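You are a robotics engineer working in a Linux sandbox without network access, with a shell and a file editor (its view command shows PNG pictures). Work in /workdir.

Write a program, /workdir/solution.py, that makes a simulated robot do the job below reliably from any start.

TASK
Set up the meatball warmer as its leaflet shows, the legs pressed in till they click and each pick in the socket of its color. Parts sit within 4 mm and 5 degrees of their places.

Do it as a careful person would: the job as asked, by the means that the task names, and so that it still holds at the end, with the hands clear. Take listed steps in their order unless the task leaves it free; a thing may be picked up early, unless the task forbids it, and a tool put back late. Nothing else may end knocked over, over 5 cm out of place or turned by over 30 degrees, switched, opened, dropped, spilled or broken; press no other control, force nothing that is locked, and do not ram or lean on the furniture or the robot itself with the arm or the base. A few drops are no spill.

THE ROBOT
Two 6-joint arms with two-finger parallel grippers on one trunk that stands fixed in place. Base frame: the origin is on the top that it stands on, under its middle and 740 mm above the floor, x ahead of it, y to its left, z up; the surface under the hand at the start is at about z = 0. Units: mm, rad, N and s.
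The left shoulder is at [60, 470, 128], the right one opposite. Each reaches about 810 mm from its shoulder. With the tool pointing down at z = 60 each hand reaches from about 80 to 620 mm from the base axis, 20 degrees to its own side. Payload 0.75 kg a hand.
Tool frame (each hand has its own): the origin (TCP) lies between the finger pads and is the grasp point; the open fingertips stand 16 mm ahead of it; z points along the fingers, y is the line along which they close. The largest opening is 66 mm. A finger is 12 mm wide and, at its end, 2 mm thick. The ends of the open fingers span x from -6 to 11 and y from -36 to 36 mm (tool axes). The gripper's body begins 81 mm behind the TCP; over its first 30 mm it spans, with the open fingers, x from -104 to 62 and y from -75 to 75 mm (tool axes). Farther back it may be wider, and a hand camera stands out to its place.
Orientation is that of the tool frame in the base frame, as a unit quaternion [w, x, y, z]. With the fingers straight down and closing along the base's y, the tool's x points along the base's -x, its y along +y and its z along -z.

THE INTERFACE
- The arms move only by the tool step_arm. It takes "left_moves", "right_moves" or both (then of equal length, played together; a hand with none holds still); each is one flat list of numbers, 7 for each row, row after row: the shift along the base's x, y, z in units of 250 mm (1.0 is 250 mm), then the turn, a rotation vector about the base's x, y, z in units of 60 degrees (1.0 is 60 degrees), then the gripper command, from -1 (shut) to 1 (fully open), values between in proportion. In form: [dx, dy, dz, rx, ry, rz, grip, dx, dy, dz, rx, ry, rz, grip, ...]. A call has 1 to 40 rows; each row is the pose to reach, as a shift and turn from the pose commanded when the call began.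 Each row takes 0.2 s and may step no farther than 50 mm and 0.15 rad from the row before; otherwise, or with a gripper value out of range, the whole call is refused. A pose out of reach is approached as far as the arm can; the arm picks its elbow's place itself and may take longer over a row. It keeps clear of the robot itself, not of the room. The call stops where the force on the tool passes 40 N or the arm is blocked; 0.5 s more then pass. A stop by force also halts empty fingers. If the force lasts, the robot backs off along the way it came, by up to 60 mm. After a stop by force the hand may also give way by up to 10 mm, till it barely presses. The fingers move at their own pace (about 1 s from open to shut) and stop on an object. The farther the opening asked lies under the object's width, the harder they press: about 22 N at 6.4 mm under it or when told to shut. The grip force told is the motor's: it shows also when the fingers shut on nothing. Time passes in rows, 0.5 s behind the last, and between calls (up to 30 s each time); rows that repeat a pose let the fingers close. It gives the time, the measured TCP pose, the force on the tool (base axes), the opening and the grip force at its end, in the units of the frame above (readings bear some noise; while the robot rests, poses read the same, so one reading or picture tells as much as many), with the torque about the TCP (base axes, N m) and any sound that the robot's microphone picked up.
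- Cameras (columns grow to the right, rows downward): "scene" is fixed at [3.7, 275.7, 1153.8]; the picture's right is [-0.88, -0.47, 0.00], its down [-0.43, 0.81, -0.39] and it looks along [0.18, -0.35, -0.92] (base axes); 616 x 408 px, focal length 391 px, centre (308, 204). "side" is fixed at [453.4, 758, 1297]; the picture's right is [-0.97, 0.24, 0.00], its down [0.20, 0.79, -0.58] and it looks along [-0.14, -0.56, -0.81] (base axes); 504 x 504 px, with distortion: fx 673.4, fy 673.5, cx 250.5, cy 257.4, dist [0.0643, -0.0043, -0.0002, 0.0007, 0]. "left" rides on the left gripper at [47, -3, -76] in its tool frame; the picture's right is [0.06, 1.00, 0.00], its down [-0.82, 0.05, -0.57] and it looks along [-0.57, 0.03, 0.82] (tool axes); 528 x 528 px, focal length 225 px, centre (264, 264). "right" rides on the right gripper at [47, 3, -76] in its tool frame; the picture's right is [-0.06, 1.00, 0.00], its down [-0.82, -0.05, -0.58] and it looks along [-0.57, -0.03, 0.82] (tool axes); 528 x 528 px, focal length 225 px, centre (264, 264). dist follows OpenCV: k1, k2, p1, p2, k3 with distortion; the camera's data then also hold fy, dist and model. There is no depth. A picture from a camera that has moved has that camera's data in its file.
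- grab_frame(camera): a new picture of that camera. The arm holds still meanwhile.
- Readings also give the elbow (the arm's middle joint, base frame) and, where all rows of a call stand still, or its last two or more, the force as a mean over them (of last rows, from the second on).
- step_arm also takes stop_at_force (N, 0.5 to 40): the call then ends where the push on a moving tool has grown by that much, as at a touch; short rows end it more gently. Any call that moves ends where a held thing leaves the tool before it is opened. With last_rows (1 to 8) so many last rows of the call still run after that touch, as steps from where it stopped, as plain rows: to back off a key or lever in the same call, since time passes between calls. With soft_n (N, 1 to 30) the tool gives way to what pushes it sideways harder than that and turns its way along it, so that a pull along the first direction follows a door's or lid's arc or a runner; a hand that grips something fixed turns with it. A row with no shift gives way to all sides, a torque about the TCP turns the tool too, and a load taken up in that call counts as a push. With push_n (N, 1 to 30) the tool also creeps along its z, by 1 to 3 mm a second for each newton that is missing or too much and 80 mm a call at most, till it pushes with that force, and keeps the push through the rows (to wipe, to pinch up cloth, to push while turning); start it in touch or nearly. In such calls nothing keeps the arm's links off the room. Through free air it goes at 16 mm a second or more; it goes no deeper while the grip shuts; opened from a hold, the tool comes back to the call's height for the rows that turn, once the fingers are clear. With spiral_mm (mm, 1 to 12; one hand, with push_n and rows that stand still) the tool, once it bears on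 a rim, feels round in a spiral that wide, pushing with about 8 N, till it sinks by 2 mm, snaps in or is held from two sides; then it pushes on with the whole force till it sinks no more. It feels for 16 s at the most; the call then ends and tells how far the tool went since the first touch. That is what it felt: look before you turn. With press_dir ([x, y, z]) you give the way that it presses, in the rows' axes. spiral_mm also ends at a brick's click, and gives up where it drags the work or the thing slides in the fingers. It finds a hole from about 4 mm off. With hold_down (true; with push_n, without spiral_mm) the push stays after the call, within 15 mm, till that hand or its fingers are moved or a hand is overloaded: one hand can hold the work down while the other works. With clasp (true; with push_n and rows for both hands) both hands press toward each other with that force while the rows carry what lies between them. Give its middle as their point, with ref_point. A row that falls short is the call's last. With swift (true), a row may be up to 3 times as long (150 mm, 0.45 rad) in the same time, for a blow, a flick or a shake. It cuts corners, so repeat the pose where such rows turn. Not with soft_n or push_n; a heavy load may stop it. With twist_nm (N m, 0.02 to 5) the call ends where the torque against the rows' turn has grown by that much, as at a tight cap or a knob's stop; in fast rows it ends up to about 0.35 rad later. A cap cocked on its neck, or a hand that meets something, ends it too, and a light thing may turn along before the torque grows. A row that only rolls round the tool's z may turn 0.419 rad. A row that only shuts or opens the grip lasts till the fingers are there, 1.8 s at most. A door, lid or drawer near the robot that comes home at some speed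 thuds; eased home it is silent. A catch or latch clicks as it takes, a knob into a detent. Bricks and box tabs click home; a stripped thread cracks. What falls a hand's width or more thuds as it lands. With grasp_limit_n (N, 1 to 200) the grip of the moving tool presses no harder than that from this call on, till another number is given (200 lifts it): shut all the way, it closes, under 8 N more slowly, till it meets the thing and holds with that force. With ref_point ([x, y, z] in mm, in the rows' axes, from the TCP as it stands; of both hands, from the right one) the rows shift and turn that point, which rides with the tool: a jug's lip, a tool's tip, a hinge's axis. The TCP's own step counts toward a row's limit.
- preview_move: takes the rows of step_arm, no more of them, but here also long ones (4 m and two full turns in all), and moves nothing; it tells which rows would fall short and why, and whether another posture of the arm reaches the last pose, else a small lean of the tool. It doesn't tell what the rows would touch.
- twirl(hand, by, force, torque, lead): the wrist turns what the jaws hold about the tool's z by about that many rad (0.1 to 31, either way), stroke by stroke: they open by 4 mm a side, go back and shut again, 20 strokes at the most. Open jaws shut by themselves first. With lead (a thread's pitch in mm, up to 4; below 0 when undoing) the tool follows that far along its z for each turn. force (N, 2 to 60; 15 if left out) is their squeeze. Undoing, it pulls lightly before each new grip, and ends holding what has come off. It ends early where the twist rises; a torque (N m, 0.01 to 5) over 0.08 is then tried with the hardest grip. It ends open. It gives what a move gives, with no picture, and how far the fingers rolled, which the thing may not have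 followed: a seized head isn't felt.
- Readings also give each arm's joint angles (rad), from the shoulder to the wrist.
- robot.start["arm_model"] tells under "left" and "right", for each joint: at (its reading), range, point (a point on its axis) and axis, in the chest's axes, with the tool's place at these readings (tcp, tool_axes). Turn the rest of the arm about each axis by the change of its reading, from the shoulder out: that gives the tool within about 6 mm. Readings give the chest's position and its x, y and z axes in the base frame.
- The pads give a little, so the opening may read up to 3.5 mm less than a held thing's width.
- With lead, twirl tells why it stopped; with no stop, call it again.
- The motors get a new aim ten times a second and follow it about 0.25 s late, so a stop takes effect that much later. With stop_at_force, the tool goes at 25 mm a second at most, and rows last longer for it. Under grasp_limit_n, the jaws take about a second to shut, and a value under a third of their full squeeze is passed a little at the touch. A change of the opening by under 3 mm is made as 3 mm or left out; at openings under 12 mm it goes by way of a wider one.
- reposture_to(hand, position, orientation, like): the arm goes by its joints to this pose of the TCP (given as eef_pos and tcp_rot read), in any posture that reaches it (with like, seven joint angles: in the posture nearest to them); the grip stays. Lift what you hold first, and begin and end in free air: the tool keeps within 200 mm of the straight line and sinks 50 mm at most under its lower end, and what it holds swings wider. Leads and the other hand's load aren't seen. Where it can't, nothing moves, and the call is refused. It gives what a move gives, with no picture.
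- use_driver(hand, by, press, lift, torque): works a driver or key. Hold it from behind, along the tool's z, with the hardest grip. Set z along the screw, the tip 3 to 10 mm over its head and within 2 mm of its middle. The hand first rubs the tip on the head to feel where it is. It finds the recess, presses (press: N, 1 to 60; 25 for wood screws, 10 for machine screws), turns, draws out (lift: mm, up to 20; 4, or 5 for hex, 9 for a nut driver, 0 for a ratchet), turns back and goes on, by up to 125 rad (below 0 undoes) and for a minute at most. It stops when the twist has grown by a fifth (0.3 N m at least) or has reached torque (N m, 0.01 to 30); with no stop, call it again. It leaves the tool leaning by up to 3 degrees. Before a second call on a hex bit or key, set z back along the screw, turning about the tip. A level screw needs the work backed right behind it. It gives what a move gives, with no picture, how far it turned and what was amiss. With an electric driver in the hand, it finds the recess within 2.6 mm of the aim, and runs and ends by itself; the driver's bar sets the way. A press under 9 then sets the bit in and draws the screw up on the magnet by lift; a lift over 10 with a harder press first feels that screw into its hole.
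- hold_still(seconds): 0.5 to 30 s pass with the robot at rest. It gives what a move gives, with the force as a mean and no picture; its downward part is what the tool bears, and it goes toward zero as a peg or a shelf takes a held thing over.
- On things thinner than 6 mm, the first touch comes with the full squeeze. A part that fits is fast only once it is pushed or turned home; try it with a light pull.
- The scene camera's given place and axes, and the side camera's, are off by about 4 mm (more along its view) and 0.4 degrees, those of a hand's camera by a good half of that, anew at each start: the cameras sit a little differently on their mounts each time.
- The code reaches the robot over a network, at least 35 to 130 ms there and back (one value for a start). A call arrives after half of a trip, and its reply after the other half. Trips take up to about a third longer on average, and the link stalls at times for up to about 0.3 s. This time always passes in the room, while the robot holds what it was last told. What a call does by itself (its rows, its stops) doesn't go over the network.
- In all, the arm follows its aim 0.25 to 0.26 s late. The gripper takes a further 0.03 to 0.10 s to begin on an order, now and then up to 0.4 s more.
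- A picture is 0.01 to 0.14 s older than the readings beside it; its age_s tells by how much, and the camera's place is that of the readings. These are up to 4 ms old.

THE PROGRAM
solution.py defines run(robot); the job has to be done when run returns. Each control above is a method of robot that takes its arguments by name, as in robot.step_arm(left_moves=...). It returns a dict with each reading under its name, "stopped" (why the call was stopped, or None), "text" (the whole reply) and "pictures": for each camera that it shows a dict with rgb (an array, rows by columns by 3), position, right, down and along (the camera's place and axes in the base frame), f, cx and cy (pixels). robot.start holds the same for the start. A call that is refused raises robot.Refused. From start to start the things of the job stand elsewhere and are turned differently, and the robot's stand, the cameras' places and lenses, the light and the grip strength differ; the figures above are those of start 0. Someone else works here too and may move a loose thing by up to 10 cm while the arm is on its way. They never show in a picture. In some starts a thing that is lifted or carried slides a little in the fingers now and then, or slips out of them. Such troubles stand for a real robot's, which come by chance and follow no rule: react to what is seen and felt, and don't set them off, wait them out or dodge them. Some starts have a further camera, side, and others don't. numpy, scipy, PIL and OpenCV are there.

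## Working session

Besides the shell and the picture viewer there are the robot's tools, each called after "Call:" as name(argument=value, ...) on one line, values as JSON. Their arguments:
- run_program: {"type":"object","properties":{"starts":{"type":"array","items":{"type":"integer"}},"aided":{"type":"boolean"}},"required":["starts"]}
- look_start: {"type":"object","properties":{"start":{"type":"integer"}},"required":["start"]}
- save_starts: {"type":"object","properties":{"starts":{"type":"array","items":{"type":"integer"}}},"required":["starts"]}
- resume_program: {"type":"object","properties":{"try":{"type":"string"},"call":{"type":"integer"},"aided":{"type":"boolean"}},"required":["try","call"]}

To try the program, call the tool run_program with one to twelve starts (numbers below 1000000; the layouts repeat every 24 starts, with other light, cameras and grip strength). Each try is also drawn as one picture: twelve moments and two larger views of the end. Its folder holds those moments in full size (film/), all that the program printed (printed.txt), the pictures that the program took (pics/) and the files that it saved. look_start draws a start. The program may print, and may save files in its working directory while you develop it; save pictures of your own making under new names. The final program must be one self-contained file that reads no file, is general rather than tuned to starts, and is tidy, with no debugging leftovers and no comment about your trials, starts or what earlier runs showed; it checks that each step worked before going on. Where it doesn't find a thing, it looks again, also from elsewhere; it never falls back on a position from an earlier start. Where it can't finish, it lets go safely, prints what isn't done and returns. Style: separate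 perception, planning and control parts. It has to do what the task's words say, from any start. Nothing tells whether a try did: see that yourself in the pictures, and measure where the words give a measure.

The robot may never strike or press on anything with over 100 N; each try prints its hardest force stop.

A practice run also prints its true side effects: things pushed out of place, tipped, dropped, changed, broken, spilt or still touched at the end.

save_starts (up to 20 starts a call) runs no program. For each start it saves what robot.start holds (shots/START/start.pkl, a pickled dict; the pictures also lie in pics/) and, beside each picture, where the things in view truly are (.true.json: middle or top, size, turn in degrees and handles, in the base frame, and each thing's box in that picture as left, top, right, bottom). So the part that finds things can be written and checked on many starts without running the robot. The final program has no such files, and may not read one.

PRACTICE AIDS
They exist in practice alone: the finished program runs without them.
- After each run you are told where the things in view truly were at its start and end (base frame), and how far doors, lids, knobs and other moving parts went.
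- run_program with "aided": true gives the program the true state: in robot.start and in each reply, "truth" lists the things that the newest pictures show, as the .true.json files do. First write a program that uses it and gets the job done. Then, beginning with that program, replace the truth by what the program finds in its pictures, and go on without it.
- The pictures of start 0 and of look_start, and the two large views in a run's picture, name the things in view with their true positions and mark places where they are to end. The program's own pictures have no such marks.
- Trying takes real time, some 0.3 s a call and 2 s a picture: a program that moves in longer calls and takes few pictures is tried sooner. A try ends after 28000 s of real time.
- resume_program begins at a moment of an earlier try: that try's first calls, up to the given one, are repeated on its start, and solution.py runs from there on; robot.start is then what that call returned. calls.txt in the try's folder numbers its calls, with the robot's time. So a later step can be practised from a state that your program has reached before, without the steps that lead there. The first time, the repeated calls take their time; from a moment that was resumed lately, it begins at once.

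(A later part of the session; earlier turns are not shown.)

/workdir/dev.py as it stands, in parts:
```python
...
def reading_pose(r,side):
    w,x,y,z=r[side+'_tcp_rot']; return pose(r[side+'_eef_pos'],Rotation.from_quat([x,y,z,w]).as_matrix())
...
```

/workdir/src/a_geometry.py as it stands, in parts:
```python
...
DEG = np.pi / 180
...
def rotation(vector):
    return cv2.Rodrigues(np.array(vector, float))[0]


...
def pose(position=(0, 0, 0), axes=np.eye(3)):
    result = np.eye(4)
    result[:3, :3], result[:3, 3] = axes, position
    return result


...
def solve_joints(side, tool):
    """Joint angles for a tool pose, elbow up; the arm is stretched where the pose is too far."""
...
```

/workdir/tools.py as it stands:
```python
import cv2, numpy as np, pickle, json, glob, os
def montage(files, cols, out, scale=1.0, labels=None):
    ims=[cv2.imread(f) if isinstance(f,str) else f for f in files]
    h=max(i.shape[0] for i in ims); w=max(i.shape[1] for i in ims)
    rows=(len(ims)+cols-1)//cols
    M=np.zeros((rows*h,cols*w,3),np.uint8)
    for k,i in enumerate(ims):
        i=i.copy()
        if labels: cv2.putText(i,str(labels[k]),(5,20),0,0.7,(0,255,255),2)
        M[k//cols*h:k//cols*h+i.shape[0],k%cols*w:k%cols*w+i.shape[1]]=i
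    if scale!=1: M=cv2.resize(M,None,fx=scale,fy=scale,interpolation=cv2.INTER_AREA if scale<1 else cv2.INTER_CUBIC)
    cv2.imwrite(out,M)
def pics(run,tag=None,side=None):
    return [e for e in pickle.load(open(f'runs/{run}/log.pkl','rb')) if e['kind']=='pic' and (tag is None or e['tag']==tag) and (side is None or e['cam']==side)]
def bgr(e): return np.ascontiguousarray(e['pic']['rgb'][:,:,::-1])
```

Call:
run_program(starts=[0,1,2,3,4,5,6,7,8,9,10,11], aided=true)

```text
start 0: the program ran to its end; ended at 303 s after 274 calls; force stops 0; side effects: none; picture: runs/008_start0/film.png
truly, at the start (base frame, mm): candle cup middle [122.0, -248.0, 7.0], turned -115.0 degrees; tea light middle [393.0, -476.0, 21.0], turned -21.0 degrees; candle cup middle [309.0, -440.0, 17.0], turned 90.0 degrees; tea light middle [458.0, -472.0, 21.0], turned -166.0 degrees; pot ring middle [239.0, 340.0, 15.0], turned -67.0 degrees; small pot middle [434.0, 280.0, 45.0], turned -90.0 degrees; pot lid middle [314.0, 180.0, 31.0], turned 90.0 degrees; green pick middle [274.0, -322.0, 16.0], turned -101.0 degrees; white pick middle [314.0, -322.0, 16.0], turned -101.0 degrees; red pick middle [354.0, -322.0, 16.0], turned -101.0 degrees; orange pick middle [394.0, -322.0, 16.0], turned -101.0 degrees; blue pick middle [434.0, -322.0, 16.0], turned -101.0 degrees; yellow pick middle [474.0, -322.0, 16.0], turned -101.0 degrees; leg middle [219.0, -255.0, 46.0], turned 90.0 degrees; leg middle [219.0, -310.0, 46.0], turned 90.0 degrees; leg middle [219.0, -365.0, 46.0], turned 90.0 degrees
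truly, at the end (base frame, mm): candle cup middle [122.0, -248.0, 7.0], turned -115.0 degrees; tea light middle [393.0, -476.0, 21.0], turned -21.0 degrees; candle cup middle [309.0, -440.0, 17.0], turned 90.0 degrees; tea light middle [458.0, -472.0, 21.0], turned -166.0 degrees; pot ring middle [239.0, 340.0, 15.0], turned -67.0 degrees; small pot middle [434.0, 280.0, 45.0], turned -90.0 degrees; pot lid middle [314.0, 180.0, 31.0], turned 90.0 degrees; green pick middle [274.0, -322.0, 16.0], turned -101.0 degrees; white pick middle [314.0, -322.0, 16.0], turned -101.0 degrees; red pick middle [354.0, -322.0, 16.0], turned -101.0 degrees; orange pick middle [394.0, -322.0, 16.0], turned -101.0 degrees; blue pick middle [434.0, -322.0, 16.0], turned -101.0 degrees; yellow pick middle [474.0, -322.0, 16.0], turned -101.0 degrees; leg middle [219.0, -255.0, 46.0], turned 90.0 degrees; leg middle [219.0, -310.0, 46.0], turned 90.0 degrees; leg middle [219.0, -365.0, 46.0], turned 90.0 degrees
7
7

start 1: the program ran to its end; ended at 293 s after 259 calls; force stops 0; side effects: none; picture: runs/008_start1/film.png
truly, at the start (base frame, mm): candle cup middle [215.0, -489.0, 14.0], turned 105.0 degrees; tea light middle [384.0, -440.0, 21.0], turned 90.0 degrees; candle cup middle [309.0, -440.0, 17.0], turned 90.0 degrees; tea light middle [456.0, -440.0, 21.0], turned 90.0 degrees; pot ring middle [233.0, 342.0, 15.0], turned -82.0 degrees; small pot middle [402.0, 338.0, 45.0], turned -82.0 degrees; pot lid middle [298.0, 222.0, 31.0], turned 98.0 degrees; green pick middle [274.0, -323.0, 16.0], turned -103.0 degrees; white pick middle [314.0, -323.0, 16.0], turned -103.0 degrees; red pick middle [354.0, -323.0, 16.0], turned -103.0 degrees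; orange pick middle [394.0, -323.0, 16.0], turned -103.0 degrees; blue pick middle [434.0, -323.0, 16.0], turned -103.0 degrees; yellow pick middle [474.0, -323.0, 16.0], turned -103.0 degrees; leg middle [219.0, -255.0, 46.0], turned 90.0 degrees; leg middle [219.0, -310.0, 46.0], turned 90.0 degrees; leg middle [219.0, -365.0, 46.0], turned 90.0 degrees
truly, at the end (base frame, mm): candle cup middle [215.0, -489.0, 14.0], turned 105.0 degrees; tea light middle [384.0, -440.0, 21.0], turned 90.0 degrees; candle cup middle [309.0, -440.0, 17.0], turned 90.0 degrees; tea light middle [456.0, -440.0, 21.0], turned 90.0 degrees; pot ring middle [233.0, 342.0, 15.0], turned -82.0 degrees; small pot middle [402.0, 338.0, 45.0], turned -82.0 degrees; pot lid middle [298.0, 222.0, 31.0], turned 98.0 degrees; green pick middle [274.0, -323.0, 16.0], turned -103.0 degrees; white pick middle [314.0, -323.0, 16.0], turned -103.0 degrees; red pick middle [354.0, -323.0, 16.0], turned -103.0 degrees; orange pick middle [394.0, -323.0, 16.0], turned -103.0 degrees; blue pick middle [434.0, -323.0, 16.0], turned -103.0 degrees; yellow pick middle [474.0, -323.0, 16.0], turned -103.0 degrees; leg middle [219.0, -255.0, 46.0], turned 90.0 degrees; leg middle [219.0, -310.0, 46.0], turned 90.0 degrees; leg middle [219.0, -365.0, 46.0], turned 90.0 degrees
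7
7

start 2: the program ran to its end; ended at 280 s after 259 calls; force stops 0; side effects: none; picture: runs/008_start2/film.png
truly, at the start (base frame, mm): candle cup middle [236.0, -487.0, 15.0], turned 35.0 degrees; tea light middle [384.0, -440.0, 21.0], turned 90.0 degrees; candle cup middle [309.0, -440.0, 17.0], turned 90.0 degrees; tea light middle [487.0, -464.0, 21.0], turned 150.0 degrees; pot ring middle [254.0, 391.0, 13.0], turned -46.0 degrees; small pot middle [434.0, 280.0, 45.0], turned -90.0 degrees; pot lid middle [314.0, 180.0, 31.0], turned 90.0 degrees; green pick middle [274.0, -323.0, 16.0], turned -102.0 degrees; white pick middle [314.0, -323.0, 16.0], turned -102.0 degrees; red pick middle [354.0, -323.0, 16.0], turned -102.0 degrees; orange pick middle [394.0, -323.0, 16.0], turned -102.0 degrees; blue pick middle [434.0, -323.0, 16.0], turned -102.0 degrees; yellow pick middle [474.0, -323.0, 16.0], turned -102.0 degrees; leg middle [219.0, -255.0, 46.0], turned 90.0 degrees; leg middle [219.0, -310.0, 46.0], turned 90.0 degrees; leg middle [219.0, -365.0, 46.0], turned 90.0 degrees
truly, at the end (base frame, mm): candle cup middle [236.0, -487.0, 15.0], turned 35.0 degrees; tea light middle [384.0, -440.0, 21.0], turned 90.0 degrees; candle cup middle [309.0, -440.0, 17.0], turned 90.0 degrees; tea light middle [487.0, -464.0, 21.0], turned 150.0 degrees; pot ring middle [254.0, 391.0, 13.0], turned -46.0 degrees; small pot middle [434.0, 280.0, 45.0], turned -90.0 degrees; pot lid middle [314.0, 180.0, 31.0], turned 90.0 degrees; green pick middle [274.0, -323.0, 16.0], turned -102.0 degrees; white pick middle [314.0, -323.0, 16.0], turned -102.0 degrees; red pick middle [354.0, -323.0, 16.0], turned -102.0 degrees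; orange pick middle [394.0, -323.0, 16.0], turned -102.0 degrees; blue pick middle [434.0, -323.0, 16.0], turned -102.0 degrees; yellow pick middle [474.0, -323.0, 16.0], turned -102.0 degrees; leg middle [219.0, -255.0, 46.0], turned 90.0 degrees; leg middle [219.0, -310.0, 46.0], turned 90.0 degrees; leg middle [219.0, -365.0, 46.0], turned 90.0 degrees
7
7

start 3: the program ran to its end; ended at 302 s after 273 calls; force stops 0; side effects: none; picture: runs/008_start3/film.png
truly, at the start (base frame, mm): candle cup middle [150.0, -305.0, 13.0], turned -107.0 degrees; tea light middle [373.0, -434.0, 21.0], turned 93.0 degrees; candle cup middle [298.0, -438.0, 17.0], turned 93.0 degrees; tea light middle [460.0, -455.0, 21.0], turned 61.0 degrees; pot ring middle [233.0, 402.0, 12.0], turned -19.0 degrees; small pot middle [411.0, 291.0, 45.0], turned -88.0 degrees; pot lid middle [295.0, 186.0, 31.0], turned 92.0 degrees; green pick middle [257.0, -322.0, 16.0], turned -101.0 degrees; white pick middle [297.0, -320.0, 16.0], turned -101.0 degrees; red pick middle [337.0, -318.0, 16.0], turned -101.0 degrees; orange pick middle [377.0, -316.0, 16.0], turned -101.0 degrees; blue pick middle [417.0, -314.0, 16.0], turned -101.0 degrees; yellow pick middle [457.0, -312.0, 16.0], turned -101.0 degrees; leg middle [199.0, -257.0, 46.0], turned 93.0 degrees; leg middle [202.0, -312.0, 46.0], turned 93.0 degrees; leg middle [204.0, -367.0, 46.0], turned 93.0 degrees
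truly, at the end (base frame, mm): candle cup middle [150.0, -305.0, 13.0], turned -107.0 degrees; tea light middle [373.0, -434.0, 21.0], turned 93.0 degrees; candle cup middle [298.0, -438.0, 17.0], turned 93.0 degrees; tea light middle [460.0, -455.0, 21.0], turned 61.0 degrees; pot ring middle [288.0, 443.0, 10.0], turned -16.0 degrees; small pot middle [411.0, 291.0, 45.0], turned -88.0 degrees; pot lid middle [295.0, 186.0, 31.0], turned 92.0 degrees; green pick middle [257.0, -322.0, 16.0], turned -101.0 degrees; white pick middle [297.0, -320.0, 16.0], turned -101.0 degrees; red pick middle [337.0, -318.0, 16.0], turned -101.0 degrees; orange pick middle [377.0, -316.0, 16.0], turned -101.0 degrees; blue pick middle [417.0, -314.0, 16.0], turned -101.0 degrees; yellow pick middle [457.0, -312.0, 16.0], turned -101.0 degrees; leg middle [199.0, -257.0, 46.0], turned 93.0 degrees; leg middle [202.0, -312.0, 46.0], turned 93.0 degrees; leg middle [204.0, -367.0, 46.0], turned 93.0 degrees
7
7

start 4: the program ran to its end; ended at 299 s after 268 calls; force stops 0; side effects: none; picture: runs/008_start4/film.png
truly, at the start (base frame, mm): candle cup middle [191.0, -435.0, 15.0], turned 168.0 degrees; tea light middle [367.0, -389.0, 21.0], turned 12.0 degrees; candle cup middle [305.0, -389.0, 17.0], turned 89.0 degrees; tea light middle [452.0, -391.0, 21.0], turned 89.0 degrees; pot ring middle [241.0, 437.0, 13.0], turned 38.0 degrees; small pot middle [434.0, 330.0, 45.0], turned -90.0 degrees; pot lid middle [314.0, 230.0, 31.0], turned 90.0 degrees; green pick middle [271.0, -271.0, 16.0], turned -104.0 degrees; white pick middle [311.0, -272.0, 16.0], turned -104.0 degrees; red pick middle [351.0, -272.0, 16.0], turned -104.0 degrees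; orange pick middle [391.0, -273.0, 16.0], turned -104.0 degrees; blue pick middle [431.0, -273.0, 16.0], turned -104.0 degrees; yellow pick middle [471.0, -274.0, 16.0], turned -104.0 degrees; leg middle [217.0, -203.0, 46.0], turned 89.0 degrees; leg middle [217.0, -258.0, 46.0], turned 89.0 degrees; leg middle [216.0, -313.0, 46.0], turned 89.0 degrees
truly, at the end (base frame, mm): candle cup middle [191.0, -435.0, 15.0], turned 168.0 degrees; tea light middle [367.0, -389.0, 21.0], turned 12.0 degrees; candle cup middle [305.0, -389.0, 17.0], turned 89.0 degrees; tea light middle [452.0, -391.0, 21.0], turned 89.0 degrees; pot ring middle [241.0, 437.0, 13.0], turned 38.0 degrees; small pot middle [434.0, 330.0, 45.0], turned -90.0 degrees; pot lid middle [314.0, 230.0, 31.0], turned 90.0 degrees; green pick middle [271.0, -271.0, 16.0], turned -104.0 degrees; white pick middle [311.0, -272.0, 16.0], turned -104.0 degrees; red pick middle [351.0, -272.0, 16.0], turned -104.0 degrees; orange pick middle [391.0, -273.0, 16.0], turned -104.0 degrees; blue pick middle [431.0, -273.0, 16.0], turned -104.0 degrees; yellow pick middle [471.0, -274.0, 16.0], turned -104.0 degrees; leg middle [217.0, -203.0, 46.0], turned 89.0 degrees; leg middle [217.0, -258.0, 46.0], turned 89.0 degrees; leg middle [216.0, -313.0, 46.0], turned 89.0 degrees
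7
7

start 5: the program ran to its end; ended at 301 s after 271 calls; force stops 0; side effects: none; picture: runs/008_start5/film.png
truly, at the start (base frame, mm): candle cup middle [141.0, -361.0, 7.0], turned -178.0 degrees; tea light middle [384.0, -440.0, 21.0], turned 90.0 degrees; candle cup middle [301.0, -478.0, 17.0], turned -53.0 degrees; tea light middle [462.0, -462.0, 21.0], turned -60.0 degrees; pot ring middle [235.0, 363.0, 15.0], turned 12.0 degrees; small pot middle [415.0, 375.0, 45.0], turned 84.0 degrees; pot lid middle [298.0, 202.0, 31.0], turned 90.0 degrees; green pick middle [274.0, -323.0, 16.0], turned -101.0 degrees; white pick middle [314.0, -323.0, 16.0], turned -101.0 degrees; red pick middle [354.0, -323.0, 16.0], turned -101.0 degrees; orange pick middle [394.0, -323.0, 16.0], turned -101.0 degrees; blue pick middle [434.0, -323.0, 16.0], turned -101.0 degrees; yellow pick middle [474.0, -323.0, 16.0], turned -101.0 degrees; leg middle [219.0, -255.0, 46.0], turned 90.0 degrees; leg middle [219.0, -310.0, 46.0], turned 90.0 degrees; leg middle [219.0, -365.0, 46.0], turned 90.0 degrees
truly, at the end (base frame, mm): candle cup middle [141.0, -361.0, 7.0], turned -178.0 degrees; tea light middle [384.0, -440.0, 21.0], turned 90.0 degrees; candle cup middle [301.0, -478.0, 17.0], turned -53.0 degrees; tea light middle [462.0, -462.0, 21.0], turned -60.0 degrees; pot ring middle [235.0, 363.0, 15.0], turned 12.0 degrees; small pot middle [415.0, 375.0, 45.0], turned 84.0 degrees; pot lid middle [298.0, 202.0, 31.0], turned 90.0 degrees; green pick middle [274.0, -323.0, 16.0], turned -101.0 degrees; white pick middle [314.0, -323.0, 16.0], turned -101.0 degrees; red pick middle [354.0, -323.0, 16.0], turned -101.0 degrees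; orange pick middle [394.0, -323.0, 16.0], turned -101.0 degrees; blue pick middle [434.0, -323.0, 16.0], turned -101.0 degrees; yellow pick middle [474.0, -323.0, 16.0], turned -101.0 degrees; leg middle [219.0, -255.0, 46.0], turned 90.0 degrees; leg middle [219.0, -310.0, 46.0], turned 90.0 degrees; leg middle [219.0, -365.0, 46.0], turned 90.0 degrees
7
7

start 6: the program ran to its end; ended at 297 s after 275 calls; force stops 0; side effects: none; picture: runs/008_start6/film.png
truly, at the start (base frame, mm): candle cup middle [128.0, -359.0, 7.0], turned 95.0 degrees; tea light middle [384.0, -440.0, 21.0], turned 90.0 degrees; candle cup middle [309.0, -440.0, 17.0], turned 90.0 degrees; tea light middle [481.0, -435.0, 21.0], turned -142.0 degrees; pot ring middle [229.0, 375.0, 15.0], turned 164.0 degrees; small pot middle [418.0, 306.0, 45.0], turned -88.0 degrees; pot lid middle [301.0, 203.0, 31.0], turned 92.0 degrees; green pick middle [274.0, -322.0, 16.0], turned -101.0 degrees; white pick middle [314.0, -322.0, 16.0], turned -101.0 degrees; red pick middle [354.0, -322.0, 16.0], turned -101.0 degrees; orange pick middle [394.0, -322.0, 16.0], turned -101.0 degrees; blue pick middle [434.0, -322.0, 16.0], turned -101.0 degrees; yellow pick middle [474.0, -322.0, 16.0], turned -101.0 degrees; leg middle [219.0, -255.0, 46.0], turned 90.0 degrees; leg middle [219.0, -310.0, 46.0], turned 90.0 degrees; leg middle [219.0, -365.0, 46.0], turned 90.0 degrees
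truly, at the end (base frame, mm): candle cup middle [128.0, -359.0, 7.0], turned 95.0 degrees; tea light middle [384.0, -440.0, 21.0], turned 90.0 degrees; candle cup middle [309.0, -440.0, 17.0], turned 90.0 degrees; tea light middle [481.0, -435.0, 21.0], turned -142.0 degrees; pot ring middle [229.0, 375.0, 15.0], turned 164.0 degrees; small pot middle [399.0, 330.0, 45.0], turned -88.0 degrees; pot lid middle [301.0, 203.0, 31.0], turned 92.0 degrees; green pick middle [274.0, -322.0, 16.0], turned -101.0 degrees; white pick middle [314.0, -322.0, 16.0], turned -101.0 degrees; red pick middle [354.0, -322.0, 16.0], turned -101.0 degrees; orange pick middle [394.0, -322.0, 16.0], turned -101.0 degrees; blue pick middle [434.0, -322.0, 16.0], turned -101.0 degrees; yellow pick middle [474.0, -322.0, 16.0], turned -101.0 degrees; leg middle [219.0, -255.0, 46.0], turned 90.0 degrees; leg middle [219.0, -310.0, 46.0], turned 90.0 degrees; leg middle [219.0, -365.0, 46.0], turned 90.0 degrees
7
7

start 7: the program ran to its end; ended at 286 s after 259 calls; force stops 0; side effects: none; picture: runs/008_start7/film.png
truly, at the start (base frame, mm): candle cup middle [129.0, -340.0, 7.0], turned 2.0 degrees; tea light middle [394.0, -487.0, 18.0], turned -170.0 degrees; candle cup middle [321.0, -478.0, 17.0], turned 100.0 degrees; tea light middle [487.0, -454.0, 21.0], turned 128.0 degrees; pot ring middle [233.0, 364.0, 15.0], turned -172.0 degrees; small pot middle [415.0, 280.0, 45.0], turned -89.0 degrees; pot lid middle [296.0, 179.0, 31.0], turned 91.0 degrees; green pick middle [274.0, -323.0, 16.0], turned -100.0 degrees; white pick middle [314.0, -323.0, 16.0], turned -100.0 degrees; red pick middle [354.0, -323.0, 16.0], turned -100.0 degrees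; orange pick middle [394.0, -323.0, 16.0], turned -100.0 degrees; blue pick middle [434.0, -323.0, 16.0], turned -100.0 degrees; yellow pick middle [474.0, -323.0, 16.0], turned -100.0 degrees; leg middle [219.0, -255.0, 46.0], turned 90.0 degrees; leg middle [219.0, -310.0, 46.0], turned 90.0 degrees; leg middle [219.0, -365.0, 46.0], turned 90.0 degrees
truly, at the end (base frame, mm): candle cup middle [129.0, -340.0, 7.0], turned 2.0 degrees; tea light middle [394.0, -487.0, 18.0], turned -170.0 degrees; candle cup middle [321.0, -478.0, 17.0], turned 100.0 degrees; tea light middle [487.0, -454.0, 21.0], turned 128.0 degrees; pot ring middle [233.0, 364.0, 15.0], turned -172.0 degrees; small pot middle [415.0, 280.0, 45.0], turned -89.0 degrees; pot lid middle [296.0, 179.0, 31.0], turned 91.0 degrees; green pick middle [274.0, -323.0, 16.0], turned -100.0 degrees; white pick middle [314.0, -323.0, 16.0], turned -100.0 degrees; red pick middle [354.0, -323.0, 16.0], turned -100.0 degrees; orange pick middle [394.0, -323.0, 16.0], turned -100.0 degrees; blue pick middle [434.0, -323.0, 16.0], turned -100.0 degrees; yellow pick middle [474.0, -323.0, 16.0], turned -100.0 degrees; leg middle [219.0, -255.0, 46.0], turned 90.0 degrees; leg middle [219.0, -310.0, 46.0], turned 90.0 degrees; leg middle [219.0, -365.0, 46.0], turned 90.0 degrees
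7
7

start 8: the program ran to its end; ended at 297 s after 262 calls; force stops 0; side effects: none; picture: runs/008_start8/film.png
truly, at the start (base frame, mm): candle cup middle [144.0, -249.0, 7.0], turned 62.0 degrees; tea light middle [374.0, -423.0, 21.0], turned 163.0 degrees; candle cup middle [303.0, -405.0, 17.0], turned 91.0 degrees; tea light middle [479.0, -422.0, 21.0], turned -116.0 degrees; pot ring middle [250.0, 434.0, 15.0], turned -20.0 degrees; small pot middle [419.0, 351.0, 45.0], turned -93.0 degrees; pot lid middle [295.0, 257.0, 31.0], turned 87.0 degrees; green pick middle [265.0, -288.0, 16.0], turned -99.0 degrees; white pick middle [305.0, -287.0, 16.0], turned -99.0 degrees; red pick middle [345.0, -286.0, 16.0], turned -99.0 degrees; orange pick middle [385.0, -285.0, 16.0], turned -99.0 degrees; blue pick middle [425.0, -284.0, 16.0], turned -99.0 degrees; yellow pick middle [465.0, -283.0, 16.0], turned -99.0 degrees; leg middle [209.0, -222.0, 46.0], turned 91.0 degrees; leg middle [210.0, -277.0, 46.0], turned 91.0 degrees; leg middle [212.0, -332.0, 46.0], turned 91.0 degrees
truly, at the end (base frame, mm): candle cup middle [144.0, -249.0, 7.0], turned 62.0 degrees; tea light middle [374.0, -423.0, 21.0], turned 163.0 degrees; candle cup middle [303.0, -405.0, 17.0], turned 91.0 degrees; tea light middle [479.0, -422.0, 21.0], turned -116.0 degrees; pot ring middle [250.0, 434.0, 15.0], turned -20.0 degrees; small pot middle [419.0, 351.0, 45.0], turned -93.0 degrees; pot lid middle [295.0, 257.0, 31.0], turned 87.0 degrees; green pick middle [265.0, -288.0, 16.0], turned -99.0 degrees; white pick middle [305.0, -287.0, 16.0], turned -99.0 degrees; red pick middle [345.0, -286.0, 16.0], turned -99.0 degrees; orange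 pick middle [385.0, -285.0, 16.0], turned -99.0 degrees; blue pick middle [425.0, -284.0, 16.0], turned -99.0 degrees; yellow pick middle [465.0, -283.0, 16.0], turned -99.0 degrees; leg middle [209.0, -222.0, 46.0], turned 91.0 degrees; leg middle [210.0, -277.0, 46.0], turned 91.0 degrees; leg middle [212.0, -332.0, 46.0], turned 91.0 degrees
7
7

start 9: the program ran to its end; ended at 289 s after 271 calls; force stops 0; side effects: none; picture: runs/008_start9/film.png
truly, at the start (base frame, mm): candle cup middle [213.0, -486.0, 15.0], turned -163.0 degrees; tea light middle [384.0, -440.0, 21.0], turned 90.0 degrees; candle cup middle [309.0, -440.0, 17.0], turned 90.0 degrees; tea light middle [456.0, -440.0, 21.0], turned 90.0 degrees; pot ring middle [252.0, 383.0, 14.0], turned -80.0 degrees; small pot middle [434.0, 280.0, 45.0], turned -90.0 degrees; pot lid middle [314.0, 180.0, 31.0], turned 90.0 degrees; green pick middle [274.0, -322.0, 16.0], turned -103.0 degrees; white pick middle [314.0, -322.0, 16.0], turned -103.0 degrees; red pick middle [354.0, -322.0, 16.0], turned -103.0 degrees; orange pick middle [394.0, -322.0, 16.0], turned -103.0 degrees; blue pick middle [434.0, -322.0, 16.0], turned -103.0 degrees; yellow pick middle [474.0, -322.0, 16.0], turned -103.0 degrees; leg middle [219.0, -255.0, 46.0], turned 90.0 degrees; leg middle [219.0, -310.0, 46.0], turned 90.0 degrees; leg middle [219.0, -365.0, 46.0], turned 90.0 degrees
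truly, at the end (base frame, mm): candle cup middle [213.0, -486.0, 15.0], turned -163.0 degrees; tea light middle [384.0, -440.0, 21.0], turned 90.0 degrees; candle cup middle [309.0, -440.0, 17.0], turned 90.0 degrees; tea light middle [456.0, -440.0, 21.0], turned 90.0 degrees; pot ring middle [252.0, 383.0, 14.0], turned -80.0 degrees; small pot middle [434.0, 280.0, 45.0], turned -90.0 degrees; pot lid middle [314.0, 180.0, 31.0], turned 90.0 degrees; green pick middle [274.0, -322.0, 16.0], turned -103.0 degrees; white pick middle [314.0, -322.0, 16.0], turned -103.0 degrees; red pick middle [354.0, -322.0, 16.0], turned -103.0 degrees; orange pick middle [394.0, -322.0, 16.0], turned -103.0 degrees; blue pick middle [434.0, -322.0, 16.0], turned -103.0 degrees; yellow pick middle [474.0, -322.0, 16.0], turned -103.0 degrees; leg middle [219.0, -255.0, 46.0], turned 90.0 degrees; leg middle [219.0, -310.0, 46.0], turned 90.0 degrees; leg middle [219.0, -365.0, 46.0], turned 90.0 degrees
7
7

start 10: the program ran to its end; ended at 303 s after 273 calls; force stops 0; side effects: none; picture: runs/008_start10/film.png
truly, at the start (base frame, mm): candle cup middle [141.0, -317.0, 7.0], turned -138.0 degrees; tea light middle [384.0, -440.0, 21.0], turned 90.0 degrees; candle cup middle [309.0, -440.0, 17.0], turned 90.0 degrees; tea light middle [479.0, -439.0, 21.0], turned 21.0 degrees; pot ring middle [256.0, 369.0, 15.0], turned -159.0 degrees; small pot middle [434.0, 280.0, 45.0], turned -90.0 degrees; pot lid middle [314.0, 180.0, 31.0], turned 90.0 degrees; green pick middle [274.0, -323.0, 16.0], turned -101.0 degrees; white pick middle [314.0, -323.0, 16.0], turned -101.0 degrees; red pick middle [354.0, -323.0, 16.0], turned -101.0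 degrees; orange pick middle [394.0, -323.0, 16.0], turned -101.0 degrees; blue pick middle [434.0, -323.0, 16.0], turned -101.0 degrees; yellow pick middle [474.0, -323.0, 16.0], turned -101.0 degrees; leg middle [219.0, -255.0, 46.0], turned 90.0 degrees; leg middle [219.0, -310.0, 46.0], turned 90.0 degrees; leg middle [219.0, -365.0, 46.0], turned 90.0 degrees
truly, at the end (base frame, mm): candle cup middle [141.0, -317.0, 7.0], turned -138.0 degrees; tea light middle [384.0, -440.0, 21.0], turned 90.0 degrees; candle cup middle [309.0, -440.0, 17.0], turned 90.0 degrees; tea light middle [479.0, -439.0, 21.0], turned 21.0 degrees; pot ring middle [256.0, 369.0, 15.0], turned -159.0 degrees; small pot middle [434.0, 280.0, 45.0], turned -90.0 degrees; pot lid middle [314.0, 180.0, 31.0], turned 90.0 degrees; green pick middle [274.0, -323.0, 16.0], turned -101.0 degrees; white pick middle [314.0, -323.0, 16.0], turned -101.0 degrees; red pick middle [354.0, -323.0, 16.0], turned -101.0 degrees; orange pick middle [394.0, -323.0, 16.0], turned -101.0 degrees; blue pick middle [434.0, -323.0, 16.0], turned -101.0 degrees; yellow pick middle [474.0, -323.0, 16.0], turned -101.0 degrees; leg middle [219.0, -255.0, 46.0], turned 90.0 degrees; leg middle [219.0, -310.0, 46.0], turned 90.0 degrees; leg middle [219.0, -365.0, 46.0], turned 90.0 degrees
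7
7

start 11: the program ran to its end; ended at 310 s after 271 calls; force stops 0; side effects: none; picture: runs/008_start11/film.png
truly, at the start (base frame, mm): candle cup middle [121.0, -242.0, 7.0], turned -57.0 degrees; tea light middle [387.0, -482.0, 21.0], turned 89.0 degrees; candle cup middle [298.0, -458.0, 17.0], turned -72.0 degrees; tea light middle [442.0, -447.0, 21.0], turned 90.0 degrees; pot ring middle [248.0, 355.0, 15.0], turned -116.0 degrees; small pot middle [449.0, 362.0, 45.0], turned -111.0 degrees; pot lid middle [314.0, 180.0, 31.0], turned 90.0 degrees; green pick middle [259.0, -330.0, 16.0], turned -100.0 degrees; white pick middle [299.0, -330.0, 16.0], turned -100.0 degrees; red pick middle [339.0, -330.0, 16.0], turned -100.0 degrees; orange pick middle [379.0, -330.0, 16.0], turned -100.0 degrees; blue pick middle [419.0, -329.0, 16.0], turned -100.0 degrees; yellow pick middle [459.0, -329.0, 16.0], turned -100.0 degrees; leg middle [204.0, -263.0, 46.0], turned 90.0 degrees; leg middle [204.0, -318.0, 46.0], turned 90.0 degrees; leg middle [204.0, -373.0, 46.0], turned 90.0 degrees
truly, at the end (base frame, mm): candle cup middle [121.0, -242.0, 7.0], turned -57.0 degrees; tea light middle [387.0, -482.0, 21.0], turned 89.0 degrees; candle cup middle [298.0, -458.0, 17.0], turned -72.0 degrees; tea light middle [442.0, -447.0, 21.0], turned 90.0 degrees; pot ring middle [248.0, 355.0, 15.0], turned -116.0 degrees; small pot middle [449.0, 362.0, 45.0], turned -111.0 degrees; pot lid middle [314.0, 180.0, 31.0], turned 90.0 degrees; green pick middle [259.0, -330.0, 16.0], turned -100.0 degrees; white pick middle [299.0, -330.0, 16.0], turned -100.0 degrees; red pick middle [339.0, -330.0, 16.0], turned -100.0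 degrees; orange pick middle [379.0, -330.0, 16.0], turned -100.0 degrees; blue pick middle [419.0, -329.0, 16.0], turned -100.0 degrees; yellow pick middle [459.0, -329.0, 16.0], turned -100.0 degrees; leg middle [204.0, -263.0, 46.0], turned 90.0 degrees; leg middle [204.0, -318.0, 46.0], turned 90.0 degrees; leg middle [204.0, -373.0, 46.0], turned 90.0 degrees
7
7
```

```bash
cd /workdir; cat runs/008_start0/trace.txt | cut -c1-150; grep -h -E "TROUBLE|REFUSED|step_arm|preview|end;" runs/008_*/trace.txt | cut -c13-150 | sort | uniq -c | sort -rn | head -20; grep -h settle runs/008_*/trace.txt | awk '{print $5}' | sort | uniq -c
```

```text
  26   27.1 calibrated left 7 [331.9 -52.2] [-0.  -0.2  0.1 -0.6 -0.1  0.7] [2.1 2.  2. ]
  26   27.1 TROUBLE in travel the left arm finds no way
  67   77.5 calibrated right 7 [332.9 -51.4] [-0.2  0.  -0.  -0.3  0.8 -0.5] [-3.3 -0.7 -0.8]
  94  119.5   settle left 5 [ 0.5  0.2 -0.4] [ 0.   0.2 -0.2]
  99  123.5   settle left 5 [ 0.7  0.5 -0. ] [-0.1 -0.2  0.2]
 104  127.5   settle left 5 [-0.1  0.1 -0.2] [ 0.1  0.1 -0. ]
 109  131.9   settle left 5 [ 0.2 -0.5  0.5] [ 0.1 -0.   0.3]
 111  134.1   settle left 2 [-0.4 -0.1 -0.1] [ 0.  -0.3  0. ]
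 116  138.5   settle left 5 [-0.1  0.4 -0.4] [-0.2  0.1  0.2]
 122  147.7   settle left 4 [ 0.1 -0.1  0.2] [-0.   0.1  0.1]
 125  150.1   settle left 3 [ 0.  -0.4 -0.2] [-0.1  0.2  0.1]
 130  154.2   settle left 5 [-1.3  1.4  0.6] [-0.4  0.2 -0.5]
 135  158.8   settle left 5 [ 0.6 -0.3 -0.2] [-0.1 -0.1 -0. ]
 140  163.2   settle left 5 [ 1.8 -1.3  2.6] [-0.2 -0.1  0.1]
 145  167.5   settle left 5 [-0.3  0.3  2. ] [-0.2 -0.   0.1]
 152  177.6   settle left 5 [ 2.5 -0.3  3.1] [-0.4 -0.1  0.1]
 157  181.7   settle left 5 [ 0.  -0.9  1. ] [ 0.  -0.4  0.3]
 162  186.2   settle left 5 [-2.5 -3.2  5.2] [-0.3 -0.6  0.1]
 167  191.1   settle left 5 [ 0.6 -0.6 -1.4] [ 0.2 -0.1 -0.1]
 172  195.5   settle left 5 [0.7 0.8 0.2] [-0.3 -0.2 -0.2]
 177  199.8   settle left 5 [-0.1  1.  -2.2] [-0.   0.3 -0. ]
 186  215.2   settle right 5 [-0.2 -1.4 -0.2] [-0.3  0.3  0.3]
 191  219.4   settle right 5 [-0.7 -0.9  0.8] [-0.1 -0.3  0.3]
 196  223.7   settle right 5 [ 1.1  1.3 -0.6] [-0.1 -0.3  0.2]
 201  228.3   settle right 5 [-0.6  1.   1.1] [ 0.1 -0.  -0. ]
 206  233.1   settle right 5 [ 0.1 -0.8 -1.2] [-0.1  0.2  0.4]
 211  237.4   settle right 5 [ 0.3 -0.5  0.8] [ 0.3 -0.1 -0.1]
 217  245.3   settle right 4 [0.1 0.1 0.2] [-0.1 -0.1  0. ]
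 220  247.8   settle right 3 [ 0.  -0.1 -0.3] [ 0.1  0.1 -0.2]
 225  251.8   settle right 5 [1.  0.6 0.2] [-0.1 -0.2  0. ]
 230  256.4   settle right 5 [-1.8 -0.1 -0.6] [ 0.2  0.  -0.2]
 235  260.9   settle right 5 [-0.6  0.6  0.6] [ 0.1 -0.2  0.5]
 240  265.0   settle right 5 [ 0.9 -0.5 -0.1] [ 0.1 -0.3  0.1]
 247  275.0   settle right 5 [ 0.2  0.3 -0.8] [-0.   0.3  0. ]
 252  279.1   settle right 5 [-0.1  0.9  2. ] [ 0.2 -0.3 -0.1]
 257  284.0   settle right 5 [-0.8 -0.9  0.6] [ 0.  -0.1  0.1]
 262  288.7   settle right 5 [-0.   0.3 -1. ] [-0.1 -0.  -0.4]
 267  293.2   settle right 5 [0.8 1.2 0.8] [-0.3  0.1 -0.2]
 272  297.5   settle right 5 [0.6 0.8 0.8] [ 0.1 -0.1 -0.3]
 274  303.4 end; real 445.27 cpu 14.44
     10 TROUBLE in travel the left arm finds no way
      1 end; real 448.35 cpu 14.64
      1 end; real 445.27 cpu 14.44
      1 end; real 442.14 cpu 14.19
      1 end; real 433.02 cpu 14.72
      1 end; real 429.88 cpu 12.84
      1 end; real 427.80 cpu 14.38
      1 end; real 409.42 cpu 13.59
      1 end; real 409.16 cpu 12.73
      1 end; real 408.61 cpu 13.66
      1 end; real 406.51 cpu 13.89
      1 end; real 393.18 cpu 13.64
      1 end; real 387.04 cpu 13.79
     14 1
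     27 2
     11 3
     22 4
    358 5
```

```bash
cd /workdir; cat >> dev.py <<'E'
def load(run): return pickle.load(open(f'/workdir/runs/{run}/log.pkl','rb'))
def unpack(r):
    r=dict(r)
    if r.get('pictures'): r['pictures']={k:dict(p,rgb=cv2.imdecode(p['rgb'],1)) for k,p in r['pictures'].items()}
    return r
def cmds(L,side):
    T=reading_pose(L[0][2],side); out=[]
    for n,(name,kw,r) in enumerate(L):
        if name=='step_arm' and side+'_moves' in kw and 'refused' not in r:
            R=np.reshape(kw[side+'_moves'],(-1,7)); x=R[-1]; T=pose(T[:3,3]+x[:3]*250,rotation(x[3:6]*60*DEG)@T[:3,:3])
            qj=np.array(r[side+'_joint angles'])[[0,1,3,4,5,6]]*(np.array([-1,1,1,-1,1,-1]) if side=='left' else 1)
            out.append((n,len(R),solve_joints(side,T),solve_joints(side,reading_pose(r,side)),qj))
    return out
E
cat > t6.py <<'E'
from dev import *
np.set_printoptions(formatter={'float':lambda x:'%5.2f'%x})
L=load('008_start0')
for side,a,b in (('left',146,172),('right',218,240)):
    C=cmds(L,side)
    for p,c in zip(C,C[1:]):
        if a<=c[0]<=b: print(c[0],c[1],'dcmd',(c[2]-p[2])/DEG,'dq',(c[3]-p[3])/DEG,'dqj',(c[4]-p[4])/DEG,'lag',(c[4]-c[2])/DEG)
E
python3 t6.py
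```

```text
147 24 dcmd [-22.33 21.92 -24.89 -53.41 -24.64 103.59] dq [-21.63 21.99 -24.99 -54.59 -24.66 104.65] dqj [-21.72 21.94 -25.04 -54.60 -24.69 104.62] lag [ 0.31  0.11  0.71 -0.80  0.02  0.85]
148 3 dcmd [-0.06 -2.66  1.05 -0.03 -0.49 -0.60] dq [-0.09 -1.15 -0.04  0.24  0.11 -0.85] dqj [-0.06 -1.15  0.00  0.40  0.00 -1.03] lag [ 0.31  1.63 -0.34 -0.37  0.51  0.42]
149 1 dcmd [ 0.00  1.87  0.32 -0.36 -0.25  0.96] dq [ 0.01  0.09  0.68 -0.67 -0.32  0.96] dqj [ 0.00  0.00  0.69 -0.80 -0.34  1.09] lag [ 0.31 -0.24  0.02 -0.81  0.42  0.55]
150 1 dcmd [ 0.00  0.08 -1.16  0.62  0.44 -0.64] dq [-0.02  0.11  0.03 -0.02 -0.07 -0.11] dqj [ 0.00  0.23 -0.06  0.11  0.11 -0.17] lag [ 0.31 -0.09  1.13 -1.32  0.09  1.02]
151 1 dcmd [ 0.00  0.00 -0.39  0.34  0.15 -0.21] dq [-0.02  0.02 -0.39  0.25  0.24  0.30] dqj [ 0.00  0.00 -0.34  0.11  0.23  0.52] lag [ 0.31 -0.09  1.18 -1.55  0.18  1.75]
152 1 dcmd [ 0.26 -1.70 -0.03  0.13 -0.45 -0.55] dq [ 0.13 -0.15 -0.44  0.64 -0.16 -1.05] dqj [ 0.06 -0.11 -0.46  0.80 -0.11 -1.20] lag [ 0.11  1.50  0.74 -0.88  0.52  1.10]
153 1 dcmd [ 0.22  2.12 -0.50 -0.79  0.76  0.92] dq [ 0.18  0.67 -0.57 -0.71  0.70  0.67] dqj [ 0.23  0.63 -0.52 -0.80  0.57  0.80] lag [ 0.12  0.01  0.72 -0.90  0.33  0.99]
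154 1 dcmd [ 0.03 -1.92  1.28  0.60 -0.65 -0.46] dq [ 0.06 -0.58  0.72  0.41 -0.73 -0.31] dqj [ 0.00 -0.63  0.80  0.40 -0.80 -0.52] lag [ 0.09  1.30  0.25 -1.10  0.17  0.93]
155 1 dcmd [ 0.00  2.05 -1.03 -0.48  0.80  0.56] dq [ 0.12  0.38  0.04 -0.72  0.48  0.73] dqj [ 0.17  0.40 -0.11 -0.63  0.63  0.80] lag [ 0.26 -0.35  1.16 -1.26  0.00  1.18]
156 1 dcmd [-0.29 -1.72 -0.28  0.90 -0.39 -0.87] dq [-0.08 -0.00 -0.59  1.25  0.22 -0.90] dqj [-0.06  0.00 -0.57  1.09  0.11 -0.92] lag [ 0.49  1.38  0.87 -1.07  0.51  1.13]
157 1 dcmd [-0.07 -0.03  1.12 -0.98 -0.27  0.69] dq [-0.05 -0.02  0.35 -1.41 -0.36  1.32] dqj [-0.11  0.00  0.40 -1.15 -0.34  1.09] lag [ 0.44  1.41  0.15 -1.23  0.43  1.53]
158 1 dcmd [-0.19  1.96 -1.24  1.21  0.44 -1.58] dq [-0.13  0.32 -0.24  1.43  0.22 -1.85] dqj [-0.11  0.29 -0.29  1.38  0.23 -1.78] lag [ 0.51 -0.27  1.10 -1.07  0.22  1.33]
159 2 dcmd [-0.07 -1.75 -0.20 -0.78 -0.55  0.88] dq [-0.05 -0.06 -0.61 -0.37  0.03  0.36] dqj [-0.11  0.00 -0.52 -0.40  0.00  0.40] lag [ 0.47  1.49  0.79 -0.69  0.78  0.85]
160 1 dcmd [-0.00  0.00  1.21 -0.14 -0.20  0.21] dq [-0.05 -0.04  0.25 -0.35 -0.51  0.04] dqj [ 0.00 -0.06  0.17 -0.52 -0.52  0.29] lag [ 0.48  1.43 -0.25 -1.07  0.46  0.93]
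161 1 dcmd [ 0.24  1.71  0.16  0.48  0.67  0.21] dq [ 0.08  0.56  0.29  0.50  0.58  0.25] dqj [ 0.00  0.46  0.34  0.92  0.63 -0.17] lag [ 0.23  0.18 -0.06 -0.63  0.42  0.54]
162 2 dcmd [-0.31 -2.18 -0.99 -0.50 -0.64 -0.46] dq [-0.59 -0.95 -0.24 -0.33 -0.83 -0.53] dqj [-0.46 -0.80 -0.23 -0.80 -0.80 -0.11] lag [ 0.09  1.55  0.69 -0.93  0.26  0.89]
163 5 dcmd [ 0.71  2.80  1.99 -1.77 -0.55  3.01] dq [ 0.54  1.42  1.10 -1.69 -0.34  2.77] dqj [ 0.46  1.43  0.97 -1.38 -0.40  2.52] lag [-0.16  0.19 -0.32 -0.53  0.40  0.40]
164 1 dcmd [-0.35 -2.03  0.08 -0.07 -0.17 -0.42] dq [ 0.07 -0.76  0.34 -0.31 -0.21  0.00] dqj [ 0.11 -0.80  0.40 -0.34 -0.11  0.00] lag [ 0.30  1.41 -0.00 -0.81  0.46  0.82]
165 1 dcmd [-0.16  2.13 -1.04  0.51  0.39 -0.06] dq [-0.09  0.55 -0.25  0.98  0.10 -0.50] dqj [-0.11  0.52 -0.17  0.74  0.00 -0.23] lag [ 0.35 -0.20  0.87 -0.57  0.06  0.65]
166 1 dcmd [-0.07 -1.82 -0.01 -1.04 -0.44  0.74] dq [ 0.02 -0.22  0.09 -1.34 -0.06  1.09] dqj [ 0.00 -0.11  0.00 -1.15  0.00  0.92] lag [ 0.42  1.50  0.88 -0.68  0.50  0.83]
167 1 dcmd [-0.08  1.80 -0.09  0.88  0.02 -0.98] dq [-0.01  0.40 -0.23  0.24  0.11 -0.36] dqj [ 0.00  0.29 -0.23  0.40  0.11 -0.52] lag [ 0.50 -0.01  0.74 -1.16  0.60  1.30]
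168 3 dcmd [-0.06  0.50  1.81 -1.83 -1.05  2.34] dq [-0.18  0.46  0.88 -1.05 -0.72  1.43] dqj [-0.17  0.52  0.92 -1.26 -0.80  1.60] lag [ 0.39  0.00 -0.15 -0.59  0.85  0.56]
169 1 dcmd [ 0.36  0.05  0.12 -0.48 -0.30  0.60] dq [ 0.08  0.15  0.30 -1.18 -0.46  1.33] dqj [ 0.11  0.11  0.23 -1.03 -0.40  1.20] lag [ 0.14  0.06 -0.04 -1.14  0.75  1.16]
170 1 dcmd [-0.00 -1.77 -1.00  1.02  0.54 -1.05] dq [ 0.06 -0.19 -0.15  0.64 -0.08 -0.77] dqj [ 0.06 -0.23 -0.11  0.63  0.00 -0.80] lag [ 0.20  1.61  0.85 -1.54  0.20  1.41]
171 1 dcmd [-0.24  1.79 -0.02  0.03  0.24  0.39] dq [ 0.05  0.23 -0.54  0.82  0.94 -0.29] dqj [ 0.00  0.23 -0.40  0.69  0.69 -0.17] lag [ 0.44  0.04  0.47 -0.88  0.65  0.85]
172 1 dcmd [-0.10 -1.82  1.29 -1.01 -1.06  0.28] dq [-0.00 -0.28  0.84 -1.30 -1.01  0.72] dqj [ 0.00 -0.23  0.80 -1.43 -0.92  0.74] lag [ 0.54  1.64 -0.01 -1.30  0.80  1.31]
218 1 dcmd [-0.47  0.55 -1.38 -0.10  0.54 -0.53] dq [-0.08  0.50 -0.54 -0.11  0.35 -0.15] dqj [-0.11  0.52 -0.57  0.00  0.40 -0.17] lag [ 0.20 -0.42  0.69  0.26 -0.14  0.26]
219 1 dcmd [-0.13  0.06 -0.05  0.00 -0.54 -0.07] dq [-0.26  0.21 -0.14  0.11 -0.37 -0.42] dqj [-0.17  0.11 -0.11  0.00 -0.40 -0.34] lag [ 0.16 -0.37  0.63  0.26 -0.01 -0.01]
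220 1 dcmd [ 0.38 -1.14  0.91 -0.09  0.54  0.66] dq [ 0.12 -0.02  0.02 -0.11  0.31  0.16] dqj [ 0.00  0.00  0.00  0.00  0.40  0.00] lag [-0.22  0.77 -0.28  0.35 -0.15 -0.68]
221 1 dcmd [-0.58 -0.28  0.26 -0.01 -0.50 -0.46] dq [-0.46 -0.26  0.15  0.12  0.06 -0.16] dqj [-0.34 -0.34  0.17  0.00 -0.06  0.00] lag [ 0.02  0.71 -0.36  0.36  0.29 -0.21]
222 1 dcmd [ 0.39  0.00  0.11 -0.10 -0.20  0.00] dq [ 0.33 -0.09  0.13 -0.46 -0.34  0.17] dqj [ 0.34  0.00  0.11 -0.40 -0.23  0.11] lag [-0.03  0.71 -0.36  0.06  0.27 -0.10]
223 1 dcmd [-0.46  0.98 -0.00  0.66  0.49 -0.16] dq [-0.05 -0.04  0.21  0.40  0.03  0.02] dqj [-0.11  0.00  0.23  0.40  0.00  0.00] lag [ 0.31 -0.27 -0.13 -0.20 -0.22  0.06]
224 1 dcmd [-0.14  0.10 -0.82 -0.34  0.11 -0.16] dq [-0.09  0.14 -0.20 -0.11  0.37 -0.04] dqj [-0.11  0.11 -0.23  0.00  0.40 -0.17] lag [ 0.34 -0.25  0.46  0.14  0.07  0.05]
225 1 dcmd [-0.06 -1.03  0.01  0.38 -0.62 -0.14] dq [-0.07  0.01 -0.11  0.11 -0.46 -0.11] dqj [ 0.00  0.00 -0.11  0.00 -0.52  0.00] lag [ 0.40  0.78  0.34 -0.23  0.17  0.20]
226 4 dcmd [ 0.34  1.66  2.10 -0.34 -1.84  0.39] dq [-0.21  0.36  1.62  0.41 -1.78 -0.06] dqj [-0.29  0.40  1.60  0.40 -1.78 -0.11] lag [-0.22 -0.48 -0.16  0.51  0.24 -0.30]
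227 1 dcmd [ 0.30  0.27 -0.99 -0.45 -0.04  0.13] dq [ 0.02  0.41 -0.13 -0.57 -0.02  0.05] dqj [ 0.00  0.29  0.00 -0.52 -0.11  0.11] lag [-0.52 -0.46  0.83  0.45  0.16 -0.32]
228 1 dcmd [ 0.28 -1.13 -0.05  0.41 -0.00  0.08] dq [ 0.38 -0.12 -0.26  0.05 -0.03  0.13] dqj [ 0.40  0.00 -0.40  0.00  0.00  0.00] lag [-0.39  0.67  0.48  0.03  0.16 -0.39]
229 1 dcmd [-0.36  0.01  1.00  0.07 -0.01 -0.37] dq [ 0.12  0.09  0.11 -0.06 -0.04  0.03] dqj [ 0.11  0.00  0.23  0.00  0.00  0.17] lag [ 0.08  0.66 -0.29 -0.04  0.17  0.15]
230 1 dcmd [-0.23 -0.10  0.09  0.13  0.33 -0.09] dq [ 0.02 -0.27  0.41 -0.06  0.01  0.05] dqj [ 0.00 -0.17  0.29  0.00  0.00  0.00] lag [ 0.31  0.58 -0.09 -0.17 -0.16  0.24]
231 3 dcmd [-0.24  2.08  0.76  0.18 -2.34 -0.14] dq [-0.80  1.15  0.67  0.54 -2.18 -0.83] dqj [-0.63  1.09  0.69  0.40 -2.06 -0.69] lag [-0.08 -0.41 -0.17  0.05  0.11 -0.31]
232 1 dcmd [ 0.81 -1.06  0.13 -0.65  0.55  1.02] dq [ 0.86  0.02  0.03 -0.60  0.46  1.26] dqj [ 0.69  0.00  0.00 -0.52  0.40  0.97] lag [-0.20  0.65 -0.30  0.18 -0.04 -0.36]
233 1 dcmd [-0.57 -0.10  0.09  0.53 -0.62 -0.88] dq [-0.14 -0.11  0.17  0.23 -0.17 -0.37] dqj [-0.06 -0.11  0.23  0.11 -0.23 -0.29] lag [ 0.31  0.64 -0.16 -0.23  0.36  0.24]
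234 1 dcmd [-0.17 -0.01 -0.87  0.00 -0.09 -0.19] dq [-0.52 -0.22  0.05  0.36 -0.49 -0.81] dqj [-0.52 -0.17  0.00  0.29 -0.40 -0.57] lag [-0.04  0.47  0.72  0.05  0.05 -0.14]
235 1 dcmd [ 0.60  1.01 -0.13 -0.34  0.74  0.92] dq [ 0.62  0.04 -0.03 -0.54  0.35  1.45] dqj [ 0.57  0.11  0.00 -0.40  0.29  1.26] lag [-0.07 -0.42  0.84 -0.01 -0.41  0.20]
236 1 dcmd [ 0.24 -1.15 -0.12  0.48  0.42 -0.65] dq [ 0.04 -0.11 -0.22  0.42  0.79 -0.73] dqj [ 0.00 -0.11 -0.29  0.40  0.92 -0.69] lag [-0.31  0.61  0.68 -0.09  0.09  0.16]
237 1 dcmd [ 0.20 -0.03  0.89 -0.53 -0.73  0.72] dq [ 0.37 -0.08  0.13 -0.48 -0.62  0.60] dqj [ 0.40 -0.23  0.29 -0.40 -0.69  0.63] lag [-0.11  0.42  0.07  0.03  0.13  0.07]
238 1 dcmd [-0.43  1.02 -0.85  0.55  0.61 -0.52] dq [-0.20  0.08 -0.18  0.48  0.40 -0.42] dqj [-0.06  0.11 -0.23  0.40  0.29 -0.40] lag [ 0.27 -0.48  0.69 -0.12 -0.20  0.19]
239 1 dcmd [-0.00 -1.03  0.95 -0.52 -0.52  0.54] dq [-0.15  0.01 -0.01  0.00  0.00 -0.04] dqj [-0.23  0.00  0.00  0.00  0.00  0.00] lag [ 0.04  0.55 -0.26  0.40  0.32 -0.35]
240 1 dcmd [ 0.28 -0.06  0.15 -0.22 -0.15  0.26] dq [ 0.16 -0.09  0.21 -0.48 -0.42  0.50] dqj [ 0.11  0.00  0.23 -0.46 -0.40  0.40] lag [-0.13  0.61 -0.18  0.17  0.07 -0.20]
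```

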